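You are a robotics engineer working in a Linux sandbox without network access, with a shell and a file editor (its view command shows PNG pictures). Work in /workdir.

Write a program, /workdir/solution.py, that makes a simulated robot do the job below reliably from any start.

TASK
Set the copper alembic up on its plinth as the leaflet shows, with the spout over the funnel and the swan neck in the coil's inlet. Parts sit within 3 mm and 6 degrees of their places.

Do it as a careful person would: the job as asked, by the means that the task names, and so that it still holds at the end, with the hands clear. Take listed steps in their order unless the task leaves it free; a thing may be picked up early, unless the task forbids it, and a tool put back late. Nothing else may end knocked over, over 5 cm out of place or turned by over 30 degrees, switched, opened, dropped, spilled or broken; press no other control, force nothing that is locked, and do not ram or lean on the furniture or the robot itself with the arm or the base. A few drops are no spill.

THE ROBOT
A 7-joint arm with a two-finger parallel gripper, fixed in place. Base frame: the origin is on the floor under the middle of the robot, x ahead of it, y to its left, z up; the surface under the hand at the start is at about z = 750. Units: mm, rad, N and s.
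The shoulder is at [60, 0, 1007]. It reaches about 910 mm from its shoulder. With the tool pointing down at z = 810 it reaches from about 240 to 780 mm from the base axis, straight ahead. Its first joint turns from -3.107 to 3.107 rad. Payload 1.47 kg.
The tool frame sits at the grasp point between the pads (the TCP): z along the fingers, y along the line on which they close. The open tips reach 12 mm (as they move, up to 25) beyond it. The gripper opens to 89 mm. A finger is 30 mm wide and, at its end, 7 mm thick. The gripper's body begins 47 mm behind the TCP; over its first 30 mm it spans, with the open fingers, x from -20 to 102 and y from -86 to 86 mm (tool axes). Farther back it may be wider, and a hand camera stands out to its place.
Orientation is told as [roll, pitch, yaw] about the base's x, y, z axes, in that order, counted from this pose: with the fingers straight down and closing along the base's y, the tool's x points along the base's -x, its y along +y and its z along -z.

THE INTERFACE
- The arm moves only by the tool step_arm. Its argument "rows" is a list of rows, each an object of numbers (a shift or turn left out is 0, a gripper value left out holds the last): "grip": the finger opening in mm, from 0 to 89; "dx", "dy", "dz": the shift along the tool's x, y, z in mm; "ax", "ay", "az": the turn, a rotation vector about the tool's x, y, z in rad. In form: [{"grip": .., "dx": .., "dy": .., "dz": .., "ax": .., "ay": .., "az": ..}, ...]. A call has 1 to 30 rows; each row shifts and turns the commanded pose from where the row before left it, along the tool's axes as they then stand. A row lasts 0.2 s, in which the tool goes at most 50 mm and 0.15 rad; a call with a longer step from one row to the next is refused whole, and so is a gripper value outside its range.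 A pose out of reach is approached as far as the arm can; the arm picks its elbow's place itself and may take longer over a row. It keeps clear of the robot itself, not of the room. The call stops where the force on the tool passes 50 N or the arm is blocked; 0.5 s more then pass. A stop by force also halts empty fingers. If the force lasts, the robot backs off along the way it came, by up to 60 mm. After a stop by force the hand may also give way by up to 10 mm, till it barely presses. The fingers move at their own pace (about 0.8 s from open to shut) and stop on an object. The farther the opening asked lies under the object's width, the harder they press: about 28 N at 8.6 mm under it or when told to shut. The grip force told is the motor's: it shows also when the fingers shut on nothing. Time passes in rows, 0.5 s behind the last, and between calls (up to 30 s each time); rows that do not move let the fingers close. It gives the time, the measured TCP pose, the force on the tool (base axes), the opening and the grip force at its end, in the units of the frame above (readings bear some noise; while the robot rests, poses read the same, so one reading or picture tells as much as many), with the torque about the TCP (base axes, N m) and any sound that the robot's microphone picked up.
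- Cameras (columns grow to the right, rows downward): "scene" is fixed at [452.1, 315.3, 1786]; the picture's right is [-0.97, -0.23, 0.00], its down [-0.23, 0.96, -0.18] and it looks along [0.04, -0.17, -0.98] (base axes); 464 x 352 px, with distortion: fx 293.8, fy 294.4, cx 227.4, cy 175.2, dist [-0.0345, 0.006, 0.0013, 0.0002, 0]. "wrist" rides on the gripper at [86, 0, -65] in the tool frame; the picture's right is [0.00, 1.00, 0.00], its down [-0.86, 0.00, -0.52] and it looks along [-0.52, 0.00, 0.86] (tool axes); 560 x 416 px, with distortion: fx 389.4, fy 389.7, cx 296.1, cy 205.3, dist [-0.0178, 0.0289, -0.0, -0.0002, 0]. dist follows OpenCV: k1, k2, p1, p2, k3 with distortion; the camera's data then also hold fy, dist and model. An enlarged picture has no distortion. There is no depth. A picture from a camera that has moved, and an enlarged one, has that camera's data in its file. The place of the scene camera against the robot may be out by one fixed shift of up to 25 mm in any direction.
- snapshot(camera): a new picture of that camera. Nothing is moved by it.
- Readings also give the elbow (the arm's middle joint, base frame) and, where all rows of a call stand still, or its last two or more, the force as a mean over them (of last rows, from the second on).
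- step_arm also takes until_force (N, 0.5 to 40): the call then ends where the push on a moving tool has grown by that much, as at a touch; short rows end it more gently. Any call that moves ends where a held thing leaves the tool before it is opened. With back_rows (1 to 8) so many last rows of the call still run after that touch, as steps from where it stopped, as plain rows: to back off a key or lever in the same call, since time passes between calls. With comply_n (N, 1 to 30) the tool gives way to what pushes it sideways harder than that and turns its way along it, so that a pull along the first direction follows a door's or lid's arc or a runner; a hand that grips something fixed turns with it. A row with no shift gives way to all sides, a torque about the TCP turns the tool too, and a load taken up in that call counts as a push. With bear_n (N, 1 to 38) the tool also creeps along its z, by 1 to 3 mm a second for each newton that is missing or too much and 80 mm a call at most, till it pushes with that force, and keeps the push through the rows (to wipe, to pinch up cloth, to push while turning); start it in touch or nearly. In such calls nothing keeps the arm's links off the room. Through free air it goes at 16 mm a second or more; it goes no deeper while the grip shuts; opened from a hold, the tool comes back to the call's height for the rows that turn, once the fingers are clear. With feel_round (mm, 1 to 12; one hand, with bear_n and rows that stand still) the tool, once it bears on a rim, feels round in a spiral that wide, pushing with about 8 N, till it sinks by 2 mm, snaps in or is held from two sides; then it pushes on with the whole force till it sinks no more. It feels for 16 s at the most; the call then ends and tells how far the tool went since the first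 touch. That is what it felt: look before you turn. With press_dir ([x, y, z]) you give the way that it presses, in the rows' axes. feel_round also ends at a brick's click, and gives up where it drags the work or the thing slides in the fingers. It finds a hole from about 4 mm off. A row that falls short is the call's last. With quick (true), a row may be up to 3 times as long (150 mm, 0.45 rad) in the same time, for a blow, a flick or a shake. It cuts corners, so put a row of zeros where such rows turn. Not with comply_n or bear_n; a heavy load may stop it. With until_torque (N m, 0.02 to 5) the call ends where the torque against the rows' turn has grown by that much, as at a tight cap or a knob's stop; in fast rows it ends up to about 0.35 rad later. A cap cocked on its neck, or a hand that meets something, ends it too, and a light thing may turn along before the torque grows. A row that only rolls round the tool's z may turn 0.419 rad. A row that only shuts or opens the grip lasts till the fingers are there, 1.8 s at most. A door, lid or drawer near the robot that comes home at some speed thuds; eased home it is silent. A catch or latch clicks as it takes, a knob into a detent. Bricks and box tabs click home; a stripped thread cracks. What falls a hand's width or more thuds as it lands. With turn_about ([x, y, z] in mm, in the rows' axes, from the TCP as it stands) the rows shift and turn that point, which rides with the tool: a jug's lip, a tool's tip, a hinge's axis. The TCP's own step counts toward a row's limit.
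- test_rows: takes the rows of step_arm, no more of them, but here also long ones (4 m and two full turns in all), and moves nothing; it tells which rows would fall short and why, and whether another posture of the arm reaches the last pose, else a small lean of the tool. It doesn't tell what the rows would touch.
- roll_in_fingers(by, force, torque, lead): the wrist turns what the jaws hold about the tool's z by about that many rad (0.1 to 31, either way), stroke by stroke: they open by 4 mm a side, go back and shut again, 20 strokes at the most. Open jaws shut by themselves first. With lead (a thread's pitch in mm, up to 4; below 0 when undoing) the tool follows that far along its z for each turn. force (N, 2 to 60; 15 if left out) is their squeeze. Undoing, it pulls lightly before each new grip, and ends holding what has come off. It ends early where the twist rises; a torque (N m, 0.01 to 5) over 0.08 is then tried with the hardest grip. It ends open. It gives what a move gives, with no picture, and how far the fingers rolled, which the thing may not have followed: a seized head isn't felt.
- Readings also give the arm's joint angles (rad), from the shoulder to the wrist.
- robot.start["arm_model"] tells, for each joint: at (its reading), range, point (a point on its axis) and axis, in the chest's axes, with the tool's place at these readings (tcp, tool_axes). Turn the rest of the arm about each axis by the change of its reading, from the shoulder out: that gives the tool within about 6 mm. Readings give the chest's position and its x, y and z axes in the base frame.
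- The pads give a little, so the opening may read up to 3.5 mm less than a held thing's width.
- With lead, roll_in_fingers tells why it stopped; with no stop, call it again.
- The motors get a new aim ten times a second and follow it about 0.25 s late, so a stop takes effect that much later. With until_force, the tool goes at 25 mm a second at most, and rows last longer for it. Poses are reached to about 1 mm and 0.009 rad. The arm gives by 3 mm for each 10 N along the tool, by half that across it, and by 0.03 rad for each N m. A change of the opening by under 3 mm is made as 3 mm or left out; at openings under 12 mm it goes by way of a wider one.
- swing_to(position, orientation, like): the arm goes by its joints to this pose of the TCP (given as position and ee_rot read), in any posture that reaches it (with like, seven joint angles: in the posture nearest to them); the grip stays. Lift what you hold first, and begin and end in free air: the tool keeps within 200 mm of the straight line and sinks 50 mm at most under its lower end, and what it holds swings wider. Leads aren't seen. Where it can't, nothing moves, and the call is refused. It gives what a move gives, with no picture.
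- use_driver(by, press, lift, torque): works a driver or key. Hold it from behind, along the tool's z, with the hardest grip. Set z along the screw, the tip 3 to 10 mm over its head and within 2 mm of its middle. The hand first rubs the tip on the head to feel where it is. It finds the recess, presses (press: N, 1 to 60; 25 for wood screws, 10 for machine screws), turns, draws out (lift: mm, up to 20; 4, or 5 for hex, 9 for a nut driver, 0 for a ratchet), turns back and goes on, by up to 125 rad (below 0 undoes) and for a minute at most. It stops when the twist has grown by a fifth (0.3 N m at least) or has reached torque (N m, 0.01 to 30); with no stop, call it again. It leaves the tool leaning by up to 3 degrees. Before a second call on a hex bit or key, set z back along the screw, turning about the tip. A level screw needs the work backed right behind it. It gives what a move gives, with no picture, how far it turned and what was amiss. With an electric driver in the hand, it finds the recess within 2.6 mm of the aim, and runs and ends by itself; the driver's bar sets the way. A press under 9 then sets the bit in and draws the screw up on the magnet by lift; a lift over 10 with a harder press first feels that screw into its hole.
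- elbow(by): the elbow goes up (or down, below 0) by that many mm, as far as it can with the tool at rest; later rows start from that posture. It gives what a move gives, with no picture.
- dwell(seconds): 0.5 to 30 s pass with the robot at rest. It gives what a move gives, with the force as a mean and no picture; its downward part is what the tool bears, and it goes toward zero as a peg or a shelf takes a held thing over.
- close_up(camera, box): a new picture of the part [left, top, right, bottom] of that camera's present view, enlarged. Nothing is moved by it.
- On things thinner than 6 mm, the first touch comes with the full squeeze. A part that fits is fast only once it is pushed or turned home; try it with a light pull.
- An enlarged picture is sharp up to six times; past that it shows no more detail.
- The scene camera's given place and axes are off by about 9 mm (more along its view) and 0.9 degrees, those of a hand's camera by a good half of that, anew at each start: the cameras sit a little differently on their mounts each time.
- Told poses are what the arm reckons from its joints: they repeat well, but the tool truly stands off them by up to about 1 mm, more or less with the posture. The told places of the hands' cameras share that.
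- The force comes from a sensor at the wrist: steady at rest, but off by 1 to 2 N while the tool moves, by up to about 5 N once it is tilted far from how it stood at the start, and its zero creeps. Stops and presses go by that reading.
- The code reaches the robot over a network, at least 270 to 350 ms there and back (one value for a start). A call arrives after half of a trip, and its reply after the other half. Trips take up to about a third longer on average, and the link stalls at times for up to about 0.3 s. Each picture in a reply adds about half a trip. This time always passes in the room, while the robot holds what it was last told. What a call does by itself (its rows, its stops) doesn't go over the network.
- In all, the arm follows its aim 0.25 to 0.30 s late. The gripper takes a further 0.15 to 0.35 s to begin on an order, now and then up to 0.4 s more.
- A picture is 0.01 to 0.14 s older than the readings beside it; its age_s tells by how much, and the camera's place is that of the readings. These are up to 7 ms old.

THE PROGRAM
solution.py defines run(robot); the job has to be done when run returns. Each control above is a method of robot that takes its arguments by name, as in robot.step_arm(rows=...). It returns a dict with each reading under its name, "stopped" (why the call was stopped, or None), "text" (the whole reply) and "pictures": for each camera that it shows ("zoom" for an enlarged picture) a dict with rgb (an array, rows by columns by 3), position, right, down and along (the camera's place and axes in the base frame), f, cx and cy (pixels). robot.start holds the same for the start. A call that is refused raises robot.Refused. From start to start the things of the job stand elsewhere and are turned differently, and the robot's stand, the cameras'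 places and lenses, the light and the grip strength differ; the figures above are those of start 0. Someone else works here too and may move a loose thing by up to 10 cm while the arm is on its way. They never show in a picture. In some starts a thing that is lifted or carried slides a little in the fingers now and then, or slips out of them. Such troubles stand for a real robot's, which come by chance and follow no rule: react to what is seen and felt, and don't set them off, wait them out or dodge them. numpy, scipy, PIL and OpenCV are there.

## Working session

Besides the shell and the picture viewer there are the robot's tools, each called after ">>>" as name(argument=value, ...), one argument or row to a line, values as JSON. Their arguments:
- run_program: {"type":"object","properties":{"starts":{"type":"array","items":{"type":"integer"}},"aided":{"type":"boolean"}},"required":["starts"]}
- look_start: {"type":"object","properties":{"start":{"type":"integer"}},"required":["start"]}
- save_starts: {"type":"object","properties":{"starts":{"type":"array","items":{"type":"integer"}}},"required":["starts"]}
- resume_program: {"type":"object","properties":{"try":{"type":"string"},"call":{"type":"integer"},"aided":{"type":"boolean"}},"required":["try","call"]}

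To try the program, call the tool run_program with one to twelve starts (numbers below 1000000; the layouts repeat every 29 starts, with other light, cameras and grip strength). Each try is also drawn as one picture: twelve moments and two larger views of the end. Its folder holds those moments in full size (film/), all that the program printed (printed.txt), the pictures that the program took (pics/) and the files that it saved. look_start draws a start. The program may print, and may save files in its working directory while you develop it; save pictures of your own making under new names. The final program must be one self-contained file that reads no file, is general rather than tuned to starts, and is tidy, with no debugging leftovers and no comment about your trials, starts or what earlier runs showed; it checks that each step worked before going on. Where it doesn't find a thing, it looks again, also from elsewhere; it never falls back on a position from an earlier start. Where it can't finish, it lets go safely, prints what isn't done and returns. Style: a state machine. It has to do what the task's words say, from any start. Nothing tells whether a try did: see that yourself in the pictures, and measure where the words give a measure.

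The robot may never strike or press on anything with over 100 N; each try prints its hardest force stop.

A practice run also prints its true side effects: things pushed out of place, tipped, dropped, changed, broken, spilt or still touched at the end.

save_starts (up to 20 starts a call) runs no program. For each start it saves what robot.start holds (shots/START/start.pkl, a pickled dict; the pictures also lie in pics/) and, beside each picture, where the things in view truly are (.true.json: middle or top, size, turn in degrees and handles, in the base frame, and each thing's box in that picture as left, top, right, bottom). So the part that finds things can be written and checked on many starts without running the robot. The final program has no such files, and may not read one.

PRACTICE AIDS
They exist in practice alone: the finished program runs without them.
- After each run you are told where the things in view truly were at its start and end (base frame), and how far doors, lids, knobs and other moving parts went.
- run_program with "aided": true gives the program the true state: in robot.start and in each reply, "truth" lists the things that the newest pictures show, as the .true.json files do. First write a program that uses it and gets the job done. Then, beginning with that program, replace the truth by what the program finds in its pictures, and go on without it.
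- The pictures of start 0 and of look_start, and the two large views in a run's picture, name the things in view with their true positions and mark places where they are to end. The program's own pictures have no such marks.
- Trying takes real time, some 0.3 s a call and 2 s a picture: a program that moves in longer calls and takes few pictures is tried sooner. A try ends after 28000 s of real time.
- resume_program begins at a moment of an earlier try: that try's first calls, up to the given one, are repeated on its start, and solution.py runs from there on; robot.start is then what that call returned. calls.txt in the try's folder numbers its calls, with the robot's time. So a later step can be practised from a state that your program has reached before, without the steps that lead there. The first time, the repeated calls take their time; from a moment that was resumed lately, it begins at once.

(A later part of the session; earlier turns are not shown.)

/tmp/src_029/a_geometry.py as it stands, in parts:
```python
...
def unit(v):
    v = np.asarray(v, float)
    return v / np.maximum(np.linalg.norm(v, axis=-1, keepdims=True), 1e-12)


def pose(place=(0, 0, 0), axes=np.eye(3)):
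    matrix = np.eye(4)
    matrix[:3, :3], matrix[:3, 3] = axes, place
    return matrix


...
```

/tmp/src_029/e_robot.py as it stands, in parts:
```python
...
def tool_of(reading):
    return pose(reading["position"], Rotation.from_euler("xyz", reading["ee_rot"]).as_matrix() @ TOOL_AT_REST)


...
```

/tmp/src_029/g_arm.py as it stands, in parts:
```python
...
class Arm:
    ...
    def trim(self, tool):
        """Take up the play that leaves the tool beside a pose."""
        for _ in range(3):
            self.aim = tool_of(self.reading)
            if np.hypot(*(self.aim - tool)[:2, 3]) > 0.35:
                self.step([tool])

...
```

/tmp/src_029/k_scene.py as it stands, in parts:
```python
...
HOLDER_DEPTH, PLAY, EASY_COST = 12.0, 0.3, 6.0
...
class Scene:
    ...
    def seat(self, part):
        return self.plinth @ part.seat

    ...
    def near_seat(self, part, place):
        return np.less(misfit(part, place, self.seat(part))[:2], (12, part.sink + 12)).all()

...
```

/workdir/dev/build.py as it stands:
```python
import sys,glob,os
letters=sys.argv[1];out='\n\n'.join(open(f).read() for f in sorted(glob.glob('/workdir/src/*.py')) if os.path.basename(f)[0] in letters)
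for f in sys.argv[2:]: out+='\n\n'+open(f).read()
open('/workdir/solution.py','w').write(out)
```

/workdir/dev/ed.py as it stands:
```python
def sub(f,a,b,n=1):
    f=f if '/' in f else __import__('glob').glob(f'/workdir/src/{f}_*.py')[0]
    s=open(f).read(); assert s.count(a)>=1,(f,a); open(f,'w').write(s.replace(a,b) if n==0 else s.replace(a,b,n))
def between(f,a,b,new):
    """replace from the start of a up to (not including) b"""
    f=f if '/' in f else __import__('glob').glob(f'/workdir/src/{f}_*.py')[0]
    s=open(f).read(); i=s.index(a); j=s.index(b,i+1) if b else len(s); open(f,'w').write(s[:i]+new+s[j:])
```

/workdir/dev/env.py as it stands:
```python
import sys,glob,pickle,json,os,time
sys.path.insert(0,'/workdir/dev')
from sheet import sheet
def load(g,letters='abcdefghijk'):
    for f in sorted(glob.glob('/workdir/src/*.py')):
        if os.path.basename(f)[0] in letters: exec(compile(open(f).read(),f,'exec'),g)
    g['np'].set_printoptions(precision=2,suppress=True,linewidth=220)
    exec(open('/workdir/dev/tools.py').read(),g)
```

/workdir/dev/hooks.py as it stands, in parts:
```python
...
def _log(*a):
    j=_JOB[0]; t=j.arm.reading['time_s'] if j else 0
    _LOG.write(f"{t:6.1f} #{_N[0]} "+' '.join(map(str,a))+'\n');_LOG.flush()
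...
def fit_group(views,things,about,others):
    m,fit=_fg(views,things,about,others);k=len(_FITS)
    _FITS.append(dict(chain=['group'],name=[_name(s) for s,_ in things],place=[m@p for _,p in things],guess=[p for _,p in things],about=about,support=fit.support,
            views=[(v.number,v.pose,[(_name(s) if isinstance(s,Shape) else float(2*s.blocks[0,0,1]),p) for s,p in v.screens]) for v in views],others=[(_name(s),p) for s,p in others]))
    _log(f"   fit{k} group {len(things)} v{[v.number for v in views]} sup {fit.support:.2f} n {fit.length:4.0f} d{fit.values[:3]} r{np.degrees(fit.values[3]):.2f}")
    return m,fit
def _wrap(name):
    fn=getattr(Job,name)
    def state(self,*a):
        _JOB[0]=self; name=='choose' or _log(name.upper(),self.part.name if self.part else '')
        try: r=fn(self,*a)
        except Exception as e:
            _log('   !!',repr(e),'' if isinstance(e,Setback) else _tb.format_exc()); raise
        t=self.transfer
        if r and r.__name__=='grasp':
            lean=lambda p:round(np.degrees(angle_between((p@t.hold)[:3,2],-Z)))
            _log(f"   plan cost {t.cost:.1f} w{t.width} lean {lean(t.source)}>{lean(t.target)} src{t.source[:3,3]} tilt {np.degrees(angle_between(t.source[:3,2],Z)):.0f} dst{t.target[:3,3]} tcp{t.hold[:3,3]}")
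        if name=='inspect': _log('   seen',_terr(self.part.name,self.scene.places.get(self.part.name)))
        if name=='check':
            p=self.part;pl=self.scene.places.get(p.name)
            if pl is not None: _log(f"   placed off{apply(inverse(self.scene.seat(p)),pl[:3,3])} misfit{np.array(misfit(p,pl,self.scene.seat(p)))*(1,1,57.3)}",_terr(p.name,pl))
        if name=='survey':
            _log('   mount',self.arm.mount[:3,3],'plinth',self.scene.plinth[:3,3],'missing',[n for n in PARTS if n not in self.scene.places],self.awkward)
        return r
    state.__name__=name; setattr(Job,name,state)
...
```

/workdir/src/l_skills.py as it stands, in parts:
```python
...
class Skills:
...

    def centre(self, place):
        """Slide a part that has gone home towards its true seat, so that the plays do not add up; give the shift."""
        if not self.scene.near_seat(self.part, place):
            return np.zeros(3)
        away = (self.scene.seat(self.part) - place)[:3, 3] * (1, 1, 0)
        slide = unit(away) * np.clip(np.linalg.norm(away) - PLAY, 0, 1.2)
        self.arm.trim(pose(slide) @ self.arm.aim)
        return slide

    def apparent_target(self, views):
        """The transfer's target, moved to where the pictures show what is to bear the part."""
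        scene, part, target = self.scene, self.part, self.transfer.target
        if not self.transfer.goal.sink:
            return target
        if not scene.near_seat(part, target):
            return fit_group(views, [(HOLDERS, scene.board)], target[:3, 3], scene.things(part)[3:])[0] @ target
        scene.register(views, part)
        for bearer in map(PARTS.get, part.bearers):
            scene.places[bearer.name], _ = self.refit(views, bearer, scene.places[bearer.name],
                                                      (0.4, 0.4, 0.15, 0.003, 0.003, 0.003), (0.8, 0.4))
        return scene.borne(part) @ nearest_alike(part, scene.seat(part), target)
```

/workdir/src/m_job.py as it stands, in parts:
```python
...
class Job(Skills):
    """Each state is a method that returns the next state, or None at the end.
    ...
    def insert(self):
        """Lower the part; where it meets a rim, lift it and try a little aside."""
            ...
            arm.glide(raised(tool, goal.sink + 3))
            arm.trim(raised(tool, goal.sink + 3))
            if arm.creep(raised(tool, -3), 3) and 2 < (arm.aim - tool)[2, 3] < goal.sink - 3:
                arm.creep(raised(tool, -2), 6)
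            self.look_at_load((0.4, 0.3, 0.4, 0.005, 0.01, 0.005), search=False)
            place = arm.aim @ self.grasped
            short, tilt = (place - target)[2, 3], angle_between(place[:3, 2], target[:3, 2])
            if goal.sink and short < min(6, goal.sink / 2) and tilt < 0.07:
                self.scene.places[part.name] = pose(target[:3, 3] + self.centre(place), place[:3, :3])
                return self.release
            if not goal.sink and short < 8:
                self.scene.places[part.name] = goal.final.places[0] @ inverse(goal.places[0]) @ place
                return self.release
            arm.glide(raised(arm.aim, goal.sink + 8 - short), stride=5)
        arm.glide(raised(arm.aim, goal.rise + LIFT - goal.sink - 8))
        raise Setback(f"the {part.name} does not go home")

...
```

```bash
cd /workdir; python - <<'E'
import sys; sys.path.insert(0,'dev')
from ed import *
between('l','    def centre(self, place):','    def apparent_target','''    def centre(self, place):
        """Slide a part that has gone home towards the middle of its seat, so that the plays do not add up."""
        away = (self.scene.seat(self.part) - place)[:3, 3] * (1, 1, 0)
        if self.scene.near_seat(self.part, place) and np.linalg.norm(away) > 2 * PLAY:
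            self.arm.trim(pose(unit(away) * min(np.linalg.norm(away), 1.3)) @ self.arm.aim)

''')
sub('m','''                self.scene.places[part.name] = pose(target[:3, 3] + self.centre(place), place[:3, :3])
''','''                self.centre(place)
                self.scene.places[part.name] = pose(target[:3, 3], place[:3, :3])
''')
sub('dev/hooks.py',"d{fit.values[:3]} r{np.degrees(fit.values[3]):.2f}\")\n    return m,fit","d{fit.values[:2]} r{np.degrees(fit.values[2]):.2f}\")\n    return m,fit")
sub('dev/hooks.py',"def _wrap(name):",'''_ce=Job.centre
def _ce2(self,place):
    a=self.arm.aim.copy();f0=np.array(self.arm.reading['ft_force']);n=_N[0];_ce(self,place)
    _log(f"   centre away{(self.scene.seat(self.part)-place)[:3,3]} moved{tool_of(self.arm.reading)[:3,3]-a[:3,3]} calls {_N[0]-n} df{np.array(self.arm.reading['ft_force'])-f0}")
Job.centre=_ce2
_so=Job.stands_out
def _so2(self,views,part,place):
    r=_so(self,views,part,place);_log(f"   own {part.name} {r:.2f}");return r
Job.stands_out=_so2
def _wrap(name):''')
E
sed -i 's/raise/raise/' dev/hooks.py; cat > /tmp/env_old.py <<'E'
E
(python dev/t_plan.py 0 1 2 3 4 5 6 7 8 9 10 11 12 13 14 > /tmp/p1.txt 2>&1 &  python dev/t_plan.py 15 16 17 18 19 20 21 22 23 24 25 26 27 28 > /tmp/p2.txt 2>&1; wait); cat /tmp/p1.txt /tmp/p2.txt | cut -c1-330
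```

```text
0 653 21s [14s {'ther': 10.9}]|burn 4.4 w40 0>0|siev 4.4 w12 0>0|swan 4.7 w8 14>15|ther 10.9 w28 19>70 holder|ther 4.2 w28 10>10
1 554 22s [12s {}]|burn 4.4 w40 0>0|siev 4.5 w12 10>10|swan 4.7 w8 22>22|ther 4.8 w28 20>20
2 752 20s [9s {'helm': inf, 'ther': 20.9}]|EARLY|helm 8.3 w57 30>30 mat|burn 4.8 w40 13>20|siev 4.7 w12 13>30|swan 4.8 w8 28>29|ther 20.9 w28 2>2 mat|ther 15.0 w28 20>70 holder|ther 8.8 w28 0>0 holder|ther 4.3 w28 20>20
3 604 17s [11s {'ther': 11.0}]|burn 5.3 w40 30>30|swan 4.7 w8 15>15|ther 11.0 w28 32>60 holder|ther 4.1 w28 0>0
4 703 16s [6s {'ther': 11.1}]|burn 4.7 w40 10>30|siev 4.7 w12 9>30|helm 4.7 w57 25>40|swan 4.8 w8 21>22|ther 11.1 w28 20>70 holder|ther 4.4 w28 10>10
5 553 21s [10s {'ther': 10.5}]|burn 4.5 w40 10>10|siev 4.5 w12 0>0|swan 4.7 w8 22>22|ther 10.5 w28 30>60 holder|ther 4.1 w28 10>10
6 605 26s [10s {'helm': 9.2, 'ther': 11.0}]|burn 4.8 w40 10>30|helm 9.2 w57 13>17 mat|helm 4.6 w57 29>80|swan 4.6 w8 15>15|ther 11.0 w28 29>60 holder|ther 4.1 w28 0>0
7 703 15s [7s {'ther': 10.9}]|burn 4.4 w40 0>0|siev 4.7 w12 4>20|helm 5.0 w57 45>60|swan 4.7 w8 15>16|ther 10.9 w28 29>60 holder|ther 4.3 w28 10>10
8 604 20s [8s {'ther': 18.0}]|burn 4.7 w40 10>10|siev 4.7 w12 26>40|swan 4.7 w8 15>15|ther 18.0 w28 40>40 mat|ther 10.3 w28 30>60 holder|ther 4.1 w28 0>0
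9 603 27s [9s {'ther': 11.1}]|burn 4.5 w40 10>10|siev 4.8 w12 22>30|swan 4.7 w8 15>15|ther 11.1 w28 50>40 holder|ther 4.1 w28 0>0
10 603 17s [8s {'ther': 10.7}]|burn 4.6 w40 14>20|siev 4.7 w12 27>40|swan 4.7 w8 20>20|ther 10.7 w28 20>70 holder|ther 4.1 w28 0>0
11 553 16s [7s {'ther': 11.9}]|burn 4.6 w40 10>10|siev 4.7 w12 36>50|swan 4.7 w8 22>22|ther 11.9 w28 10>80 holder|ther 4.1 w28 10>10
12 603 28s [9s {'ther': 16.4}]|burn 4.5 w40 10>10|siev 4.7 w12 20>20|funn 5.1 w32 2>70|swan 4.7 w8 14>15|ther 16.4 w28 2>2 mat|ther 10.3 w28 30>60 holder|ther 4.1 w28 0>0
13 553 21s [11s {'ther': 17.3}]|EARLY|ther 10.9 w28 50>40 holder|burn 4.5 w40 10>10|siev 4.7 w12 33>40|swan 4.7 w8 16>16|ther 4.1 w28 10>10
14 604 34s [15s {'helm': 9.5, 'ther': 11.5}]|siev 4.5 w12 10>10|helm 9.5 w57 26>26 mat|helm 4.6 w57 42>80|swan 4.7 w8 14>15|ther 11.5 w28 21>70 holder|ther 4.1 w28 0>0
15 704 24s [14s {'helm': 6.2, 'ther': 10.3}]|burn 4.4 w40 0>0|siev 4.6 w12 10>10|helm 6.2 w18 70>70|swan 4.7 w8 16>16|ther 10.3 w28 29>60 holder|ther 4.3 w28 10>10
16 653 16s [8s {'ther': 11.4}]|burn 4.5 w40 0>0|siev 4.7 w12 9>30|swan 4.6 w8 15>15|ther 11.4 w28 30>60 holder|ther 4.1 w28 0>0
17 603 19s [9s {'ther': 16.5}]|burn 4.7 w40 14>30|siev 4.5 w12 10>10|swan 4.7 w8 20>20|ther 16.5 w28 0>0 mat|ther 10.3 w28 30>60 holder|ther 4.1 w28 0>0
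18 604 22s [7s {'ther': 10.6}]|burn 4.9 w40 21>20|siev 4.5 w12 10>10|funn 5.7 w32 32>40|swan 4.7 w8 15>15|ther 10.6 w28 22>70 holder|ther 4.1 w28 0>0
19 603 14s [7s {}]|swan 4.7 w8 19>20|ther 4.4 w28 30>30
20 554 29s [11s {'ther': 11.1}]|burn 4.7 w40 10>10|siev 4.4 w12 0>0|swan 4.6 w8 15>15|ther 11.1 w28 20>70 holder|ther 4.1 w28 10>10
21 653 14s [6s {'ther': 10.9}]|burn 5.5 w40 27>50|siev 4.5 w12 0>0|swan 4.6 w8 15>15|ther 10.9 w28 20>70 holder|ther 4.2 w28 10>10
22 654 33s [12s {'ther': 10.5}]|burn 4.5 w40 10>10|siev 4.6 w12 15>30|swan 4.7 w8 33>33|ther 10.5 w28 30>60 holder|ther 4.1 w28 0>0
23 462 20s [9s {'ther': 11.3}]|burn 4.5 w40 10>10|siev 4.4 w12 0>0|swan 4.7 w8 15>15|ther 11.3 w28 20>70 holder|ther 4.1 w28 0>0
24 703 16s [6s {'ther': 10.7}]|burn 4.8 w40 4>20|siev 4.7 w12 13>30|swan 4.7 w8 16>16|ther 10.7 w28 30>60 holder|ther 4.3 w28 10>10
25 653 17s [7s {'funn': 6.6, 'ther': 16.3}]|burn 4.6 w40 10>10|funn 6.6 w32 4>70|swan 4.6 w8 15>16|ther 16.3 w28 3>3 mat|ther 10.2 w28 30>60 holder|ther 4.1 w28 0>0
26 603 21s [10s {'colu': 8.8, 'ther': 11.6}]|burn 4.6 w40 20>20|colu 8.8 w49 30>30 mat|siev 4.7 w12 13>30|swan 4.7 w8 19>20|ther 11.6 w28 32>70 holder|ther 4.1 w28 0>0
27 391 24s [11s {'ther': 16.6}]|burn 4.5 w40 10>10|siev 4.6 w12 10>10|swan 4.7 w8 22>22|ther 16.6 w28 1>1 mat|ther 10.3 w28 30>60 holder|ther 4.1 w28 10>10
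28 654 21s [10s {'ther': 16.7}]|burn 4.4 w40 0>0|siev 4.5 w12 0>0|swan 4.6 w8 15>15|ther 16.7 w28 0>0 mat|ther 10.3 w28 30>60 holder|ther 4.2 w28 0>0
```

```bash
cd /workdir; python dev/build.py abcdefghijklm dev/hooks.py && python -m pyflakes solution.py 2>/dev/null | head; python -c "
import ast;ast.parse(open('solution.py').read())"
```

```text
(no output)
```

>>> run_program(
  starts=[1045,1047,1048,1049,1051,1053,1054,1055,1056,1057,1058,1059],
)

```text
start 1045: the program ran to its end; ended at 977 s after 508 calls; force stops 0; side effects: none; picture: runs/030_start1045/film.png
truly, at the start (base frame, mm): spirit burner middle [651.0, 127.0, 779.0], turned 150.0 degrees; stove ring middle [400.0, 283.0, 785.0], turned -166.0 degrees; copper boiler middle [518.0, 346.0, 792.0], turned 168.0 degrees; copper column middle [636.0, 278.0, 783.0], turned -128.0 degrees; petal sieve middle [420.0, -58.0, 786.0], turned 6.0 degrees; onion helmet middle [488.0, 211.0, 789.0], turned 105.0 degrees; cooler pedestal middle [461.0, -136.0, 802.0], turned -87.0 degrees; receiver phial middle [525.0, -247.0, 785.0], turned -67.0 degrees; phial funnel middle [379.0, -336.0, 776.0], turned 61.0 degrees; cooling bucket middle [473.0, -388.0, 786.0], turned 3.0 degrees; cooling coil middle [322.0, -181.0, 792.0], turned 20.0 degrees; swan neck pipe middle [629.0, -248.0, 801.0], turned -90.0 degrees; dial thermometer middle [677.0, -320.0, 772.0], turned 77.0 degrees
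truly, at the end (base frame, mm): spirit burner middle [553.0, 90.0, 793.0], turned 165.0 degrees; stove ring middle [554.0, 90.0, 799.0], turned 150.0 degrees; copper boiler middle [554.0, 90.0, 853.0], turned 152.0 degrees; copper column middle [554.0, 90.0, 903.0], turned -143.0 degrees; onion helmet middle [554.0, 89.0, 949.0], turned -150.0 degrees; cooler pedestal middle [554.0, -50.0, 816.0], turned -74.0 degrees; receiver phial middle [553.0, -107.0, 799.0], turned -96.0 degrees; phial funnel middle [554.0, -107.0, 830.0], turned 47.0 degrees; cooling bucket middle [554.0, -67.0, 885.0], turned -89.0 degrees; cooling coil middle [553.0, -50.0, 899.0], turned -91.0 degrees; swan neck pipe middle [553.0, 22.0, 965.0], turned -90.0 degrees; dial thermometer middle [553.0, 89.0, 1012.0], turned -90.0 degrees; alembic kit board middle [506.0, 0.0, 783.0], turned -90.0 degrees; walnut plinth middle [554.0, 0.0, 769.0], turned -90.0 degrees; alembic leaflet middle [838.0, -182.0, 883.0], turned -102.0 degrees
carry: the arm stopped: stopped in row 7: the held thing left the tool; the commanded pose is now the measured one
The stove ring is not where it was.
carry: the arm stopped: stopped in row 11: the held thing left the tool; the commanded pose is now the measured one
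The coil is not where it was.
The thermometer is not where it was.
The alembic is set up.

start 1047: the program ran to its end; ended at 219 s after 105 calls; force stops 0; side effects: none; picture: runs/030_start1047/film.png
truly, at the start (base frame, mm): spirit burner middle [856.0, 120.0, 770.0], turned -178.0 degrees; stove ring middle [422.0, 379.0, 783.0], turned 161.0 degrees; copper boiler middle [580.0, 319.0, 792.0], turned 14.0 degrees; copper column middle [371.0, 38.0, 779.0], turned 40.0 degrees; petal sieve middle [597.0, 218.0, 786.0], turned -121.0 degrees; onion helmet middle [457.0, 145.0, 789.0], turned -115.0 degrees; cooler pedestal middle [612.0, -330.0, 802.0], turned -3.0 degrees; receiver phial middle [408.0, -63.0, 785.0], turned 7.0 degrees; phial funnel middle [370.0, 232.0, 767.0], turned -164.0 degrees; cooling bucket middle [503.0, -235.0, 790.0], turned 174.0 degrees; cooling coil middle [406.0, -186.0, 796.0], turned -144.0 degrees; swan neck pipe middle [679.0, -248.0, 801.0], turned -90.0 degrees; dial thermometer middle [464.0, -370.0, 765.0], turned -173.0 degrees
truly, at the end (base frame, mm): spirit burner middle [604.0, 91.0, 793.0], turned 62.0 degrees; stove ring middle [458.0, 326.0, 785.0], turned 140.0 degrees; copper boiler middle [580.0, 319.0, 792.0], turned 14.0 degrees; copper column middle [371.0, 38.0, 779.0], turned 40.0 degrees; petal sieve middle [597.0, 218.0, 786.0], turned -121.0 degrees; onion helmet middle [457.0, 145.0, 789.0], turned -115.0 degrees; cooler pedestal middle [612.0, -330.0, 802.0], turned -3.0 degrees; receiver phial middle [408.0, -63.0, 785.0], turned 7.0 degrees; phial funnel middle [370.0, 232.0, 767.0], turned -164.0 degrees; cooling bucket middle [503.0, -235.0, 790.0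], turned 174.0 degrees; cooling coil middle [406.0, -186.0, 796.0], turned -144.0 degrees; swan neck pipe middle [679.0, -248.0, 801.0], turned -90.0 degrees; dial thermometer middle [464.0, -370.0, 765.0], turned -173.0 degrees; alembic kit board middle [556.0, 0.0, 783.0], turned -90.0 degrees; walnut plinth middle [604.0, 0.0, 769.0], turned -90.0 degrees
grasp: the arm stopped: stopped in row 7: the held thing left the tool; the commanded pose is now the measured one
The stove ring is not where it was.
grasp: the stove ring cannot be made out in the fingers
recover: the stove ring cannot be made out in the fingers
recover: the stove ring cannot be made out in the fingers
recover: the stove ring cannot be made out in the fingers
recover: the stove ring cannot be made out in the fingers
recover: the stove ring cannot be made out in the fingers
recover: the stove ring cannot be made out in the fingers
recover: the stove ring cannot be made out in the fingers
Not on its seat: stove ring, boiler, column, sieve, helmet, pedestal, phial, funnel, bucket, coil, swan neck, thermometer

start 1048: the program ran to its end; ended at 822 s after 434 calls; force stops 0; side effects: none; picture: runs/030_start1048/film.png
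truly, at the start (base frame, mm): spirit burner middle [474.0, -72.0, 775.0], turned -15.0 degrees; stove ring middle [531.0, 382.0, 783.0], turned -107.0 degrees; copper boiler middle [696.0, 348.0, 792.0], turned -138.0 degrees; copper column middle [559.0, 268.0, 783.0], turned 26.0 degrees; petal sieve middle [473.0, 140.0, 783.0], turned 76.0 degrees; onion helmet middle [847.0, 181.0, 784.0], turned -50.0 degrees; cooler pedestal middle [539.0, 25.0, 802.0], turned -63.0 degrees; receiver phial middle [740.0, -224.0, 785.0], turned 179.0 degrees; phial funnel middle [585.0, 153.0, 776.0], turned -77.0 degrees; cooling bucket middle [528.0, -351.0, 790.0], turned 89.0 degrees; cooling coil middle [592.0, -178.0, 796.0], turned -159.0 degrees; swan neck pipe middle [779.0, -248.0, 801.0], turned -90.0 degrees; dial thermometer middle [643.0, -271.0, 765.0], turned -147.0 degrees
truly, at the end (base frame, mm): stove ring middle [704.0, 91.0, 799.0], turned -89.0 degrees; copper boiler middle [703.0, 90.0, 853.0], turned -153.0 degrees; copper column middle [703.0, 90.0, 903.0], turned 12.0 degrees; onion helmet middle [703.0, 91.0, 949.0], turned 55.0 degrees; cooler pedestal middle [704.0, -50.0, 816.0], turned -63.0 degrees; receiver phial middle [704.0, -107.0, 799.0], turned -121.0 degrees; phial funnel middle [704.0, -108.0, 830.0], turned -167.0 degrees; cooling bucket middle [704.0, -67.0, 885.0], turned -89.0 degrees; cooling coil middle [703.0, -50.0, 899.0], turned -89.0 degrees; swan neck pipe middle [702.0, 22.0, 965.0], turned -90.0 degrees; dial thermometer middle [702.0, 90.0, 1012.0], turned -90.0 degrees; alembic kit board middle [656.0, 0.0, 783.0], turned -90.0 degrees; walnut plinth middle [704.0, 0.0, 769.0], turned -90.0 degrees
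The alembic is set up.

start 1049: the program ran to its end; ended at 925 s after 518 calls; force stops 0; side effects: none; picture: runs/030_start1049/film.png
truly, at the start (base frame, mm): spirit burner middle [461.0, 221.0, 779.0], turned 51.0 degrees; stove ring middle [429.0, 351.0, 785.0], turned 51.0 degrees; copper boiler middle [588.0, 351.0, 792.0], turned -161.0 degrees; copper column middle [717.0, 109.0, 774.0], turned 158.0 degrees; petal sieve middle [345.0, 352.0, 786.0], turned -5.0 degrees; onion helmet middle [549.0, 203.0, 789.0], turned -32.0 degrees; cooler pedestal middle [391.0, -185.0, 802.0], turned -157.0 degrees; receiver phial middle [316.0, -211.0, 776.0], turned 97.0 degrees; phial funnel middle [407.0, 41.0, 776.0], turned 176.0 degrees; cooling bucket middle [436.0, -388.0, 783.0], turned 140.0 degrees; cooling coil middle [572.0, -298.0, 796.0], turned -23.0 degrees; swan neck pipe middle [629.0, -248.0, 801.0], turned -90.0 degrees; dial thermometer middle [377.0, -62.0, 765.0], turned 14.0 degrees; walnut plinth middle [553.0, 0.0, 769.0], turned -90.0 degrees; alembic kit board middle [506.0, 0.0, 783.0], turned -90.0 degrees; alembic leaflet middle [806.0, -186.0, 883.0], turned -87.0 degrees
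truly, at the end (base frame, mm): spirit burner middle [554.0, 90.0, 793.0], turned 36.0 degrees; stove ring middle [553.0, 90.0, 799.0], turned 91.0 degrees; copper boiler middle [552.0, 90.0, 853.0], turned -177.0 degrees; copper column middle [553.0, 90.0, 903.0], turned 158.0 degrees; onion helmet middle [553.0, 90.0, 949.0], turned -93.0 degrees; cooler pedestal middle [554.0, -50.0, 816.0], turned -127.0 degrees; receiver phial middle [553.0, -107.0, 799.0], turned 37.0 degrees; phial funnel middle [554.0, -107.0, 830.0], turned 132.0 degrees; cooling bucket middle [554.0, -67.0, 885.0], turned -90.0 degrees; cooling coil middle [553.0, -50.0, 899.0], turned -89.0 degrees; swan neck pipe middle [554.0, 21.0, 965.0], turned -90.0 degrees; dial thermometer middle [553.0, 89.0, 1012.0], turned -90.0 degrees; alembic kit board middle [506.0, 0.0, 783.0], turned -90.0 degrees; walnut plinth middle [554.0, 0.0, 769.0], turned -90.0 degrees; alembic leaflet middle [806.0, -186.0, 883.0], turned -87.0 degrees
grasp: things have changed round the coil
The alembic is set up.

start 1051: the program ran to its end; ended at 856 s after 453 calls; force stops 0; side effects: none; picture: runs/030_start1051/film.png
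truly, at the start (base frame, mm): spirit burner middle [585.0, 35.0, 779.0], turned 96.0 degrees; stove ring middle [592.0, 323.0, 785.0], turned 16.0 degrees; copper boiler middle [767.0, 339.0, 792.0], turned -42.0 degrees; copper column middle [640.0, 409.0, 783.0], turned -156.0 degrees; petal sieve middle [469.0, 333.0, 782.0], turned 157.0 degrees; onion helmet middle [844.0, 221.0, 784.0], turned 28.0 degrees; cooler pedestal middle [722.0, -153.0, 802.0], turned -28.0 degrees; receiver phial middle [496.0, 18.0, 785.0], turned 167.0 degrees; phial funnel middle [469.0, -36.0, 767.0], turned -33.0 degrees; cooling bucket middle [566.0, -289.0, 790.0], turned -126.0 degrees; cooling coil middle [522.0, 170.0, 796.0], turned -134.0 degrees; swan neck pipe middle [779.0, -198.0, 801.0], turned -90.0 degrees; dial thermometer middle [561.0, -97.0, 765.0], turned 20.0 degrees; alembic kit board middle [656.0, 50.0, 783.0], turned -90.0 degrees; walnut plinth middle [703.0, 50.0, 769.0], turned -90.0 degrees
truly, at the end (base frame, mm): spirit burner middle [703.0, 140.0, 793.0], turned 111.0 degrees; stove ring middle [704.0, 141.0, 799.0], turned -31.0 degrees; copper boiler middle [705.0, 141.0, 853.0], turned -14.0 degrees; copper column middle [704.0, 140.0, 903.0], turned -172.0 degrees; onion helmet middle [704.0, 140.0, 949.0], turned 132.0 degrees; cooler pedestal middle [704.0, 0.0, 816.0], turned -13.0 degrees; receiver phial middle [703.0, -58.0, 799.0], turned 91.0 degrees; phial funnel middle [704.0, -58.0, 830.0], turned -108.0 degrees; cooling bucket middle [704.0, -18.0, 885.0], turned -91.0 degrees; cooling coil middle [705.0, -1.0, 899.0], turned -87.0 degrees; swan neck pipe middle [704.0, 72.0, 965.0], turned -90.0 degrees; dial thermometer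 middle [704.0, 139.0, 1012.0], turned -90.0 degrees; walnut plinth middle [703.0, 50.0, 769.0], turned -90.0 degrees; alembic kit board middle [656.0, 50.0, 783.0], turned -90.0 degrees
grasp: things have changed round the bucket
The alembic is set up.

start 1053: the program ran to its end; ended at 846 s after 458 calls; force stops 0; side effects: none; picture: runs/030_start1053/film.png
truly, at the start (base frame, mm): spirit burner middle [502.0, 107.0, 779.0], turned -121.0 degrees; stove ring middle [421.0, 198.0, 785.0], turned 78.0 degrees; copper boiler middle [652.0, 320.0, 792.0], turned 81.0 degrees; copper column middle [409.0, 116.0, 783.0], turned 171.0 degrees; petal sieve middle [744.0, 188.0, 782.0], turned 15.0 degrees; onion helmet middle [512.0, 192.0, 789.0], turned -110.0 degrees; cooler pedestal middle [539.0, -222.0, 802.0], turned 27.0 degrees; receiver phial middle [479.0, -92.0, 785.0], turned 51.0 degrees; phial funnel middle [377.0, -93.0, 767.0], turned 118.0 degrees; cooling bucket middle [454.0, -359.0, 790.0], turned -179.0 degrees; cooling coil middle [599.0, -346.0, 796.0], turned 110.0 degrees; swan neck pipe middle [679.0, -248.0, 801.0], turned -90.0 degrees; dial thermometer middle [632.0, -169.0, 765.0], turned -60.0 degrees; alembic kit board middle [556.0, 0.0, 783.0], turned -90.0 degrees
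truly, at the end (base frame, mm): spirit burner middle [604.0, 90.0, 793.0], turned -136.0 degrees; stove ring middle [603.0, 90.0, 799.0], turned 30.0 degrees; copper boiler middle [603.0, 91.0, 853.0], turned 58.0 degrees; copper column middle [604.0, 90.0, 903.0], turned 171.0 degrees; onion helmet middle [604.0, 90.0, 949.0], turned -5.0 degrees; cooler pedestal middle [604.0, -50.0, 816.0], turned 57.0 degrees; receiver phial middle [603.0, -107.0, 799.0], turned -9.0 degrees; phial funnel middle [603.0, -108.0, 830.0], turned 89.0 degrees; cooling bucket middle [604.0, -67.0, 885.0], turned -90.0 degrees; cooling coil middle [603.0, -50.0, 899.0], turned -90.0 degrees; swan neck pipe middle [604.0, 22.0, 965.0], turned -89.0 degrees; dial thermometer middle [603.0, 90.0, 1012.0], turned -90.0 degrees; alembic kit board middle [556.0, 0.0, 783.0], turned -90.0 degrees; walnut plinth middle [604.0, 0.0, 769.0], turned -90.0 degrees; alembic leaflet middle [871.0, -171.0, 883.0], turned -94.0 degrees
grasp: the arm stopped: stopped in row 5: the held thing left the tool; the commanded pose is now the measured one
The boiler is not where it was.
The alembic is set up.

start 1054: the program ran to its end; ended at 842 s after 453 calls; force stops 0; side effects: none; picture: runs/030_start1054/film.png
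truly, at the start (base frame, mm): spirit burner middle [374.0, 377.0, 776.0], turned 86.0 degrees; stove ring middle [691.0, 390.0, 785.0], turned -70.0 degrees; copper boiler middle [590.0, 502.0, 785.0], turned -161.0 degrees; copper column middle [549.0, 351.0, 783.0], turned 68.0 degrees; petal sieve middle [363.0, -23.0, 781.0], turned -102.0 degrees; onion helmet middle [668.0, 300.0, 789.0], turned -90.0 degrees; cooler pedestal middle [628.0, -205.0, 802.0], turned 8.0 degrees; receiver phial middle [438.0, 325.0, 785.0], turned 168.0 degrees; phial funnel middle [415.0, 175.0, 776.0], turned -110.0 degrees; cooling bucket middle [515.0, -258.0, 790.0], turned -77.0 degrees; cooling coil middle [483.0, 179.0, 796.0], turned 66.0 degrees; swan neck pipe middle [679.0, -148.0, 801.0], turned -90.0 degrees; dial thermometer middle [550.0, -168.0, 765.0], turned 38.0 degrees; alembic kit board middle [556.0, 100.0, 783.0], turned -90.0 degrees; walnut plinth middle [603.0, 100.0, 769.0], turned -90.0 degrees
truly, at the end (base frame, mm): stove ring middle [603.0, 190.0, 799.0], turned 90.0 degrees; copper boiler middle [603.0, 190.0, 853.0], turned 80.0 degrees; copper column middle [603.0, 190.0, 903.0], turned 54.0 degrees; onion helmet middle [604.0, 190.0, 949.0], turned -30.0 degrees; cooler pedestal middle [604.0, 50.0, 816.0], turned 22.0 degrees; receiver phial middle [603.0, -7.0, 799.0], turned 49.0 degrees; phial funnel middle [604.0, -8.0, 830.0], turned 160.0 degrees; cooling bucket middle [604.0, 33.0, 885.0], turned -90.0 degrees; cooling coil middle [603.0, 50.0, 899.0], turned -88.0 degrees; swan neck pipe middle [603.0, 122.0, 965.0], turned -90.0 degrees; dial thermometer middle [603.0, 191.0, 1012.0], turned -90.0 degrees; alembic kit board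 middle [556.0, 100.0, 783.0], turned -90.0 degrees; walnut plinth middle [603.0, 100.0, 769.0], turned -90.0 degrees; alembic leaflet middle [867.0, -27.0, 883.0], turned -94.0 degrees
The alembic is set up.

start 1055: the program ran to its end; ended at 853 s after 448 calls; force stops 0; side effects: none; picture: runs/030_start1055/film.png
truly, at the start (base frame, mm): spirit burner middle [362.0, 170.0, 779.0], turned -62.0 degrees; stove ring middle [379.0, 249.0, 785.0], turned 121.0 degrees; copper boiler middle [516.0, 362.0, 792.0], turned 45.0 degrees; copper column middle [464.0, 197.0, 783.0], turned -172.0 degrees; petal sieve middle [315.0, -14.0, 781.0], turned 156.0 degrees; onion helmet middle [557.0, 240.0, 789.0], turned -127.0 degrees; cooler pedestal middle [421.0, 42.0, 802.0], turned 3.0 degrees; receiver phial middle [320.0, -185.0, 776.0], turned 96.0 degrees; phial funnel middle [327.0, -328.0, 767.0], turned 14.0 degrees; cooling bucket middle [435.0, -354.0, 790.0], turned 160.0 degrees; cooling coil middle [344.0, -249.0, 796.0], turned 141.0 degrees; swan neck pipe middle [629.0, -248.0, 801.0], turned -90.0 degrees; dial thermometer middle [462.0, -252.0, 765.0], turned -100.0 degrees
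truly, at the end (base frame, mm): spirit burner middle [553.0, 90.0, 793.0], turned -77.0 degrees; stove ring middle [554.0, 90.0, 799.0], turned 90.0 degrees; copper boiler middle [554.0, 90.0, 853.0], turned 16.0 degrees; copper column middle [554.0, 91.0, 903.0], turned 174.0 degrees; onion helmet middle [554.0, 90.0, 949.0], turned 127.0 degrees; cooler pedestal middle [554.0, -50.0, 816.0], turned 18.0 degrees; receiver phial middle [554.0, -107.0, 799.0], turned 35.0 degrees; phial funnel middle [554.0, -107.0, 830.0], turned 9.0 degrees; cooling bucket middle [554.0, -67.0, 885.0], turned -89.0 degrees; cooling coil middle [553.0, -50.0, 899.0], turned -90.0 degrees; swan neck pipe middle [554.0, 22.0, 965.0], turned -90.0 degrees; dial thermometer middle [554.0, 90.0, 1012.0], turned -90.0 degrees; alembic kit board middle [506.0, 0.0, 783.0], turned -90.0 degrees; walnut plinth middle [554.0, 0.0, 769.0], turned -90.0 degrees; alembic leaflet middle [814.0, -131.0, 883.0], turned -83.0 degrees
The alembic is set up.

start 1056: the program ran to its end; ended at 865 s after 470 calls; force stops 0; side effects: none; picture: runs/030_start1056/film.png
truly, at the start (base frame, mm): spirit burner middle [431.0, 50.0, 779.0], turned -94.0 degrees; stove ring middle [534.0, 392.0, 781.0], turned -89.0 degrees; copper boiler middle [563.0, 244.0, 792.0], turned 171.0 degrees; copper column middle [372.0, 283.0, 779.0], turned -96.0 degrees; petal sieve middle [760.0, 180.0, 777.0], turned 17.0 degrees; onion helmet middle [640.0, 368.0, 789.0], turned 81.0 degrees; cooler pedestal middle [578.0, -204.0, 802.0], turned -36.0 degrees; receiver phial middle [392.0, 119.0, 785.0], turned -46.0 degrees; phial funnel middle [367.0, -334.0, 760.0], turned -111.0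 degrees; cooling bucket middle [476.0, -335.0, 790.0], turned -54.0 degrees; cooling coil middle [607.0, -322.0, 796.0], turned -88.0 degrees; swan neck pipe middle [679.0, -248.0, 801.0], turned -90.0 degrees; dial thermometer middle [505.0, -195.0, 765.0], turned -116.0 degrees; alembic kit board middle [556.0, 0.0, 783.0], turned -90.0 degrees
truly, at the end (base frame, mm): spirit burner middle [603.0, 91.0, 793.0], turned -94.0 degrees; stove ring middle [603.0, 90.0, 799.0], turned -30.0 degrees; copper boiler middle [603.0, 91.0, 853.0], turned 155.0 degrees; copper column middle [603.0, 91.0, 903.0], turned -96.0 degrees; onion helmet middle [603.0, 91.0, 949.0], turned 95.0 degrees; cooler pedestal middle [604.0, -50.0, 816.0], turned -21.0 degrees; receiver phial middle [604.0, -107.0, 799.0], turned -136.0 degrees; phial funnel middle [603.0, -107.0, 830.0], turned 159.0 degrees; cooling bucket middle [604.0, -66.0, 885.0], turned -90.0 degrees; cooling coil middle [604.0, -49.0, 899.0], turned -88.0 degrees; swan neck pipe middle [603.0, 22.0, 965.0], turned -90.0 degrees; dial thermometer middle [604.0, 90.0, 1012.0], turned -90.0 degrees; alembic kit board middle [556.0, 0.0, 783.0], turned -90.0 degrees; walnut plinth middle [604.0, 0.0, 769.0], turned -90.0 degrees
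The alembic is set up.

start 1057: the program ran to its end; ended at 856 s after 456 calls; force stops 0; side effects: none; picture: runs/030_start1057/film.png
truly, at the start (base frame, mm): spirit burner middle [442.0, 289.0, 779.0], turned 17.0 degrees; stove ring middle [413.0, 418.0, 785.0], turned -93.0 degrees; copper boiler middle [512.0, 435.0, 789.0], turned -18.0 degrees; copper column middle [558.0, 253.0, 783.0], turned 135.0 degrees; petal sieve middle [322.0, -123.0, 782.0], turned -103.0 degrees; onion helmet middle [616.0, 374.0, 789.0], turned 7.0 degrees; cooler pedestal middle [447.0, -115.0, 802.0], turned -124.0 degrees; receiver phial middle [369.0, 72.0, 785.0], turned -46.0 degrees; phial funnel middle [458.0, 165.0, 776.0], turned 60.0 degrees; cooling bucket middle [360.0, -18.0, 790.0], turned -80.0 degrees; cooling coil middle [322.0, -195.0, 793.0], turned 71.0 degrees; swan neck pipe middle [629.0, -198.0, 801.0], turned -90.0 degrees; dial thermometer middle [571.0, -141.0, 765.0], turned -155.0 degrees; alembic kit board middle [506.0, 50.0, 783.0], turned -90.0 degrees; walnut plinth middle [553.0, 50.0, 769.0], turned -90.0 degrees
truly, at the end (base frame, mm): stove ring middle [553.0, 141.0, 799.0], turned -30.0 degrees; copper boiler middle [554.0, 140.0, 853.0], turned 71.0 degrees; copper column middle [554.0, 140.0, 903.0], turned 120.0 degrees; onion helmet middle [554.0, 140.0, 949.0], turned 37.0 degrees; cooler pedestal middle [554.0, 0.0, 816.0], turned -106.0 degrees; receiver phial middle [554.0, -58.0, 799.0], turned -166.0 degrees; phial funnel middle [554.0, -58.0, 830.0], turned -105.0 degrees; cooling bucket middle [554.0, -17.0, 885.0], turned -90.0 degrees; cooling coil middle [553.0, -1.0, 899.0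], turned -89.0 degrees; swan neck pipe middle [554.0, 71.0, 965.0], turned -90.0 degrees; dial thermometer middle [554.0, 139.0, 1012.0], turned -90.0 degrees; alembic kit board middle [506.0, 50.0, 783.0], turned -90.0 degrees; walnut plinth middle [554.0, 50.0, 769.0], turned -90.0 degrees; alembic leaflet middle [837.0, -51.0, 883.0], turned -86.0 degrees
grasp: things have changed round the pedestal
The alembic is set up.

start 1058: the program ran to its end; ended at 972 s after 531 calls; force stops 0; side effects: none; picture: runs/030_start1058/film.png
truly, at the start (base frame, mm): spirit burner middle [719.0, 176.0, 779.0], turned -168.0 degrees; stove ring middle [442.0, 401.0, 785.0], turned -133.0 degrees; copper boiler middle [556.0, 314.0, 792.0], turned 52.0 degrees; copper column middle [612.0, 438.0, 779.0], turned -117.0 degrees; petal sieve middle [412.0, 149.0, 786.0], turned 172.0 degrees; onion helmet middle [798.0, 313.0, 773.0], turned 111.0 degrees; cooler pedestal middle [430.0, 49.0, 802.0], turned 72.0 degrees; receiver phial middle [470.0, 179.0, 785.0], turned -149.0 degrees; phial funnel middle [635.0, -317.0, 776.0], turned -36.0 degrees; cooling bucket middle [550.0, -158.0, 790.0], turned 26.0 degrees; cooling coil middle [406.0, -210.0, 796.0], turned 113.0 degrees; swan neck pipe middle [679.0, -198.0, 801.0], turned -90.0 degrees; dial thermometer middle [544.0, -287.0, 765.0], turned -160.0 degrees; alembic kit board middle [556.0, 50.0, 783.0], turned -90.0 degrees; walnut plinth middle [603.0, 50.0, 769.0], turned -90.0 degrees
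truly, at the end (base frame, mm): spirit burner middle [603.0, 140.0, 793.0], turned 148.0 degrees; stove ring middle [604.0, 140.0, 799.0], turned -90.0 degrees; copper boiler middle [603.0, 140.0, 853.0], turned 38.0 degrees; copper column middle [603.0, 140.0, 903.0], turned 140.0 degrees; onion helmet middle [604.0, 141.0, 949.0], turned 156.0 degrees; cooler pedestal middle [603.0, 0.0, 816.0], turned 57.0 degrees; receiver phial middle [603.0, -57.0, 799.0], turned 106.0 degrees; phial funnel middle [604.0, -57.0, 830.0], turned -81.0 degrees; cooling bucket middle [603.0, -16.0, 885.0], turned -90.0 degrees; cooling coil middle [604.0, 1.0, 899.0], turned -89.0 degrees; swan neck pipe middle [604.0, 72.0, 965.0], turned -90.0 degrees; dial thermometer middle [603.0, 140.0, 1012.0], turned -90.0 degrees; alembic kit board middle [556.0, 50.0, 783.0], turned -90.0 degrees; walnut plinth middle [603.0, 50.0, 769.0], turned -90.0 degrees; alembic leaflet middle [879.0, -93.0, 883.0], turned -88.0 degrees
The helmet is not where it was.
The alembic is set up.

start 1059: the program ran to its end; ended at 879 s after 479 calls; force stops 0; side effects: none; picture: runs/030_start1059/film.png
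truly, at the start (base frame, mm): spirit burner middle [493.0, 375.0, 779.0], turned -126.0 degrees; stove ring middle [576.0, 374.0, 785.0], turned 46.0 degrees; copper boiler middle [688.0, 383.0, 792.0], turned 108.0 degrees; copper column middle [581.0, 15.0, 783.0], turned -138.0 degrees; petal sieve middle [562.0, 95.0, 786.0], turned -80.0 degrees; onion helmet middle [884.0, 161.0, 780.0], turned 177.0 degrees; cooler pedestal middle [716.0, -163.0, 802.0], turned -111.0 degrees; receiver phial middle [494.0, -123.0, 785.0], turned 172.0 degrees; phial funnel middle [639.0, -199.0, 776.0], turned 102.0 degrees; cooling bucket middle [670.0, -289.0, 790.0], turned 132.0 degrees; cooling coil middle [499.0, -20.0, 796.0], turned 9.0 degrees; swan neck pipe middle [778.0, -198.0, 801.0], turned -90.0 degrees; dial thermometer middle [505.0, -242.0, 765.0], turned 103.0 degrees
truly, at the end (base frame, mm): spirit burner middle [703.0, 140.0, 793.0], turned -156.0 degrees; stove ring middle [703.0, 140.0, 799.0], turned 32.0 degrees; copper boiler middle [703.0, 139.0, 853.0], turned 96.0 degrees; copper column middle [703.0, 140.0, 903.0], turned 136.0 degrees; onion helmet middle [703.0, 139.0, 949.0], turned -132.0 degrees; cooler pedestal middle [704.0, 0.0, 816.0], turned -95.0 degrees; receiver phial middle [704.0, -58.0, 799.0], turned 112.0 degrees; phial funnel middle [704.0, -58.0, 830.0], turned 37.0 degrees; cooling bucket middle [702.0, -17.0, 885.0], turned -91.0 degrees; cooling coil middle [703.0, -1.0, 899.0], turned -88.0 degrees; swan neck pipe middle [703.0, 71.0, 965.0], turned -90.0 degrees; dial thermometer middle [703.0, 139.0, 1012.0], turned -90.0 degrees; alembic kit board middle [656.0, 50.0, 783.0], turned -90.0 degrees; walnut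 plinth middle [704.0, 50.0, 769.0], turned -90.0 degrees
The alembic is set up.
```

```bash
cd /workdir; awk '/GRASP stove/{p=1} p' runs/030_start1047/log.txt | grep -v "^[a-z]" | cut -c1-190 | head -70
```

```text
 135.8 #63 GRASP stove ring
 140.1 #66    fit14 grasp           stove ring  v[25] sup 0.63 n 1017 d[-0.79  0.19  0.13] r[-0.08 -0.11 -0.03]
 142.2 #67    feel touched=False left[-0.49  0.61 -0.05] df[ 0.1  0.2 -0.1] 
 144.7 #68    feel touched=False left[-0.31  0.39 -0.03] df[ 0.  -0.2  0. ] 
 146.9 #69    grip 0 gap 57.5 force 24.0 f[ 0.2  0.1 -0.1] dz -0.2 q[0.63 0.43 0.04 1.98 0.56 0.84 1.45]
 149.2 #70    STOP time_s: 149.2
 149.2 #70    !! Setback('the arm stopped: stopped in row 7: the held thing left the tool; the commanded pose is now the measured one') 
 149.2 #70    PRINT grasp: the arm stopped: stopped in row 7: the held thing left the tool; the commanded pose is now the measured one
 149.2 #70 RECOVER stove ring
 149.2 #70    PRINT The stove ring is not where it was.
 151.1 #71    grip 58.0 gap 58.5 force 0.0 f[0.3 0.1 0. ] dz 0.4 q[ 0.56  0.36 -0.01  1.94  0.52  0.97  1.4 ]
 153.9 #72    feel touched=False left[-0.03 -0.61  0.78] df[-0.2 -0.2 -0.1] 
 155.4 #73    feel touched=False left[-0.13 -0.11  0.58] df[ 0.   0.2 -0.1] 
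 155.4 #73 SEARCH stove ring
 166.1 #82    found [26, 27, 28, 29] [('stove ring', 0.67, array([441.98, 347.48, 783.18]), '')]
 166.1 #82 INSPECT stove ring
 175.6 #86    fit15 <genexpr>       stove ring  v[30, 31] sup 0.68 n 2134 d[-0.11  0.03 -0.08] r[ 0.05 -0.02 -0.04]
 175.6 #86    fit16 <genexpr>       stove ring  v[30, 31] sup 0.60 n 2183 d[-0.07  0.05 -0.11] r[ 0.06 -0.04 -1.86]
 175.6 #86    fit17 <genexpr>       stove ring  v[30, 31] sup 0.61 n 2154 d[-0.07  0.05 -0.11] r[ 0.06 -0.05  1.73]
 175.6 #86    found [30, 31] [('stove ring', 0.72, array([441.87, 347.51, 783.08]), '')]
 175.6 #86    fit18 <genexpr>       stove ring  v[30, 31] sup 0.68 n 2134 d[0.   0.   0.02] r[-0.02  0.    0.04]
 175.6 #86    fit19 <genexpr>       stove ring  v[30, 31] sup 0.60 n 2183 d[ 0.04  0.02 -0.01] r[-0.01 -0.02 -1.78]
 175.6 #86    fit20 <genexpr>       stove ring  v[30, 31] sup 0.61 n 2153 d[ 0.04  0.02 -0.01] r[-0.01 -0.03  1.82]
 175.6 #86    fit21 check_others    boiler      v[30] sup 0.90 n  269 d[ 0.79 -0.09  0.06] r[0.28 0.47 0.  ]
 175.6 #86    fit22 check_others    funnel      v[30] sup 0.72 n  211 d[-0.01  0.08 -0.12] r[-0.69  0.24  0.01]
 175.6 #86    plan cost 3.5 w58 lean 0>0 src[441.84 347.53 758.17] tilt 0 dst[603.68  89.9  772.65] tcp[ 0.    0.   58.23]
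 175.6 #86    seen 
 175.6 #86 GRASP stove ring
 184.3 #89    fit23 grasp           stove ring  v[32] sup 0.71 n 1124 d[-0.04 -0.14  0.01] r[ 0.02  0.08 -0.16]
 184.3 #89    fit24 check_others    funnel      v[32] sup 0.70 n  265 d[ 0.24 -0.16 -0.58] r[-0.27 -0.2  -0.  ]
 186.4 #90    feel touched=False left[ 0.01 -0.11  0.29] df[-0.3  0.   0. ] 
 188.9 #91    feel touched=False left[ 0.09 -0.04 -0.71] df[ 0.1 -0.1 -0.1] 
 191.2 #92    grip 0 gap 58.1 force 23.7 f[ 0.2 -0.1 -0.2] dz 0.4 q[0.73 0.36 0.   2.04 0.   0.75 0.05]
 193.1 #94    fit25 look_at_load    stove ring  v[33] sup 0.15 n 1081 d[-0.47  2.22 -0.32] r[-4.54 -3.17 -1.68]
 193.1 #94    fit26 look_at_load    stove ring  v[33] sup 0.21 n 1053 d[-1.25 -0.25  1.25] r[0.23 0.46 0.29]
 193.1 #94    fit27 look_at_load    stove ring  v[33] sup 0.19 n 1063 d[ 0.51 -0.05  0.5 ] r[ 0.2  -0.54  0.95]
 193.1 #94    fit28 look_at_load    stove ring  v[33] sup 0.19 n 1111 d[-0.16  0.5  -0.58] r[-0.52 -0.05 -0.93]
 193.1 #94    fit29 look_at_load    stove ring  v[33] sup 0.16 n  986 d[-0.96  0.49  0.32] r[0.62 1.88 0.1 ]
 193.1 #94    !! Setback('the stove ring cannot be made out in the fingers') 
 193.1 #94    PRINT grasp: the stove ring cannot be made out in the fingers
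 193.1 #94 RECOVER stove ring
 193.1 #95    fit30 look_at_load    stove ring  v[34] sup 0.15 n 1041 d[-0.94  0.41  1.27] r[-0.06 -0.34  0.32]
 193.1 #95    fit31 look_at_load    stove ring  v[34] sup 0.16 n 1069 d[ 0.09  0.72 -0.25] r[ 1.03 -0.6   0.75]
 193.1 #95    fit32 look_at_load    stove ring  v[34] sup 0.15 n 1119 d[-0.46  0.28  0.19] r[-1.07  0.68  0.14]
 193.1 #95    fit33 look_at_load    stove ring  v[34] sup 0.14 n 1078 d[ 1.66  0.77 -1.73] r[ 0.21 -0.63  0.52]
 193.1 #95    fit34 look_at_load    stove ring  v[34] sup 0.15 n 1080 d[ 0.42  0.88 -1.91] r[ 0.87 -1.08  0.68]
 193.1 #95    !! Setback('the stove ring cannot be made out in the fingers') 
 193.1 #95    PRINT recover: the stove ring cannot be made out in the fingers
 193.1 #95 RECOVER stove ring
 193.1 #96    fit35 look_at_load    stove ring  v[35] sup 0.15 n 1052 d[-0.21  0.16  0.14] r[0.13 0.08 0.08]
 193.1 #96    fit36 look_at_load    stove ring  v[35] sup 0.15 n 1081 d[ 0.89  0.62 -2.2 ] r[0.95 0.56 0.02]
 193.1 #96    fit37 look_at_load    stove ring  v[35] sup 0.16 n 1071 d[0.03 0.71 0.35] r[ 0.76 -1.22  0.56]
 193.1 #96    fit38 look_at_load    stove ring  v[35] sup 0.15 n 1083 d[ 0.23  0.59 -0.16] r[ 0.79 -1.67  0.76]
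 193.1 #96    fit39 look_at_load    stove ring  v[35] sup 0.15 n 1075 d[ 2.02  0.8  -2.07] r[ 0.79 -0.96  0.1 ]
 193.1 #96    !! Setback('the stove ring cannot be made out in the fingers') 
 193.1 #96    PRINT recover: the stove ring cannot be made out in the fingers
 193.1 #96 RECOVER stove ring
 193.1 #97    fit40 look_at_load    stove ring  v[36] sup 0.15 n 1048 d[ 0.01  0.05 -0.05] r[0.08 0.06 0.1 ]
 193.1 #97    fit41 look_at_load    stove ring  v[36] sup 0.15 n 1085 d[ 0.8   0.81 -2.08] r[0.96 0.74 0.08]
 193.1 #97    fit42 look_at_load    stove ring  v[36] sup 0.17 n 1076 d[ 0.56  0.77 -0.58] r[ 1.17 -0.55  0.25]
 193.1 #97    fit43 look_at_load    stove ring  v[36] sup 0.15 n 1106 d[-0.61  0.59  1.16] r[ 0.81 -0.1   0.02]
 193.1 #97    fit44 look_at_load    stove ring  v[36] sup 0.15 n 1073 d[-0.8   0.54  0.16] r[ 0.41 -0.13  0.09]
 193.1 #97    !! Setback('the stove ring cannot be made out in the fingers') 
 193.1 #97    PRINT recover: the stove ring cannot be made out in the fingers
 193.1 #97 RECOVER stove ring
 193.1 #98    fit45 look_at_load    stove ring  v[37] sup 0.14 n 1014 d[ 0.49  1.46 -0.83] r[-0.46  1.17  0.66]
 193.1 #98    fit46 look_at_load    stove ring  v[37] sup 0.14 n 1069 d[ 0.44  0.71 -1.33] r[ 0.87  0.39 -0.27]
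 193.1 #98    fit47 look_at_load    stove ring  v[37] sup 0.16 n 1064 d[ 0.49  0.59 -0.58] r[ 0.74 -0.72 -0.02]
 193.1 #98    fit48 look_at_load    stove ring  v[37] sup 0.16 n 1064 d[ 0.65  0.51 -0.89] r[ 0.82 -1.65 -0.15]
 193.1 #98    fit49 look_at_load    stove ring  v[37] sup 0.16 n  920 d[-0.49  0.37  0.22] r[ 0.37 -0.62 -0.12]
```

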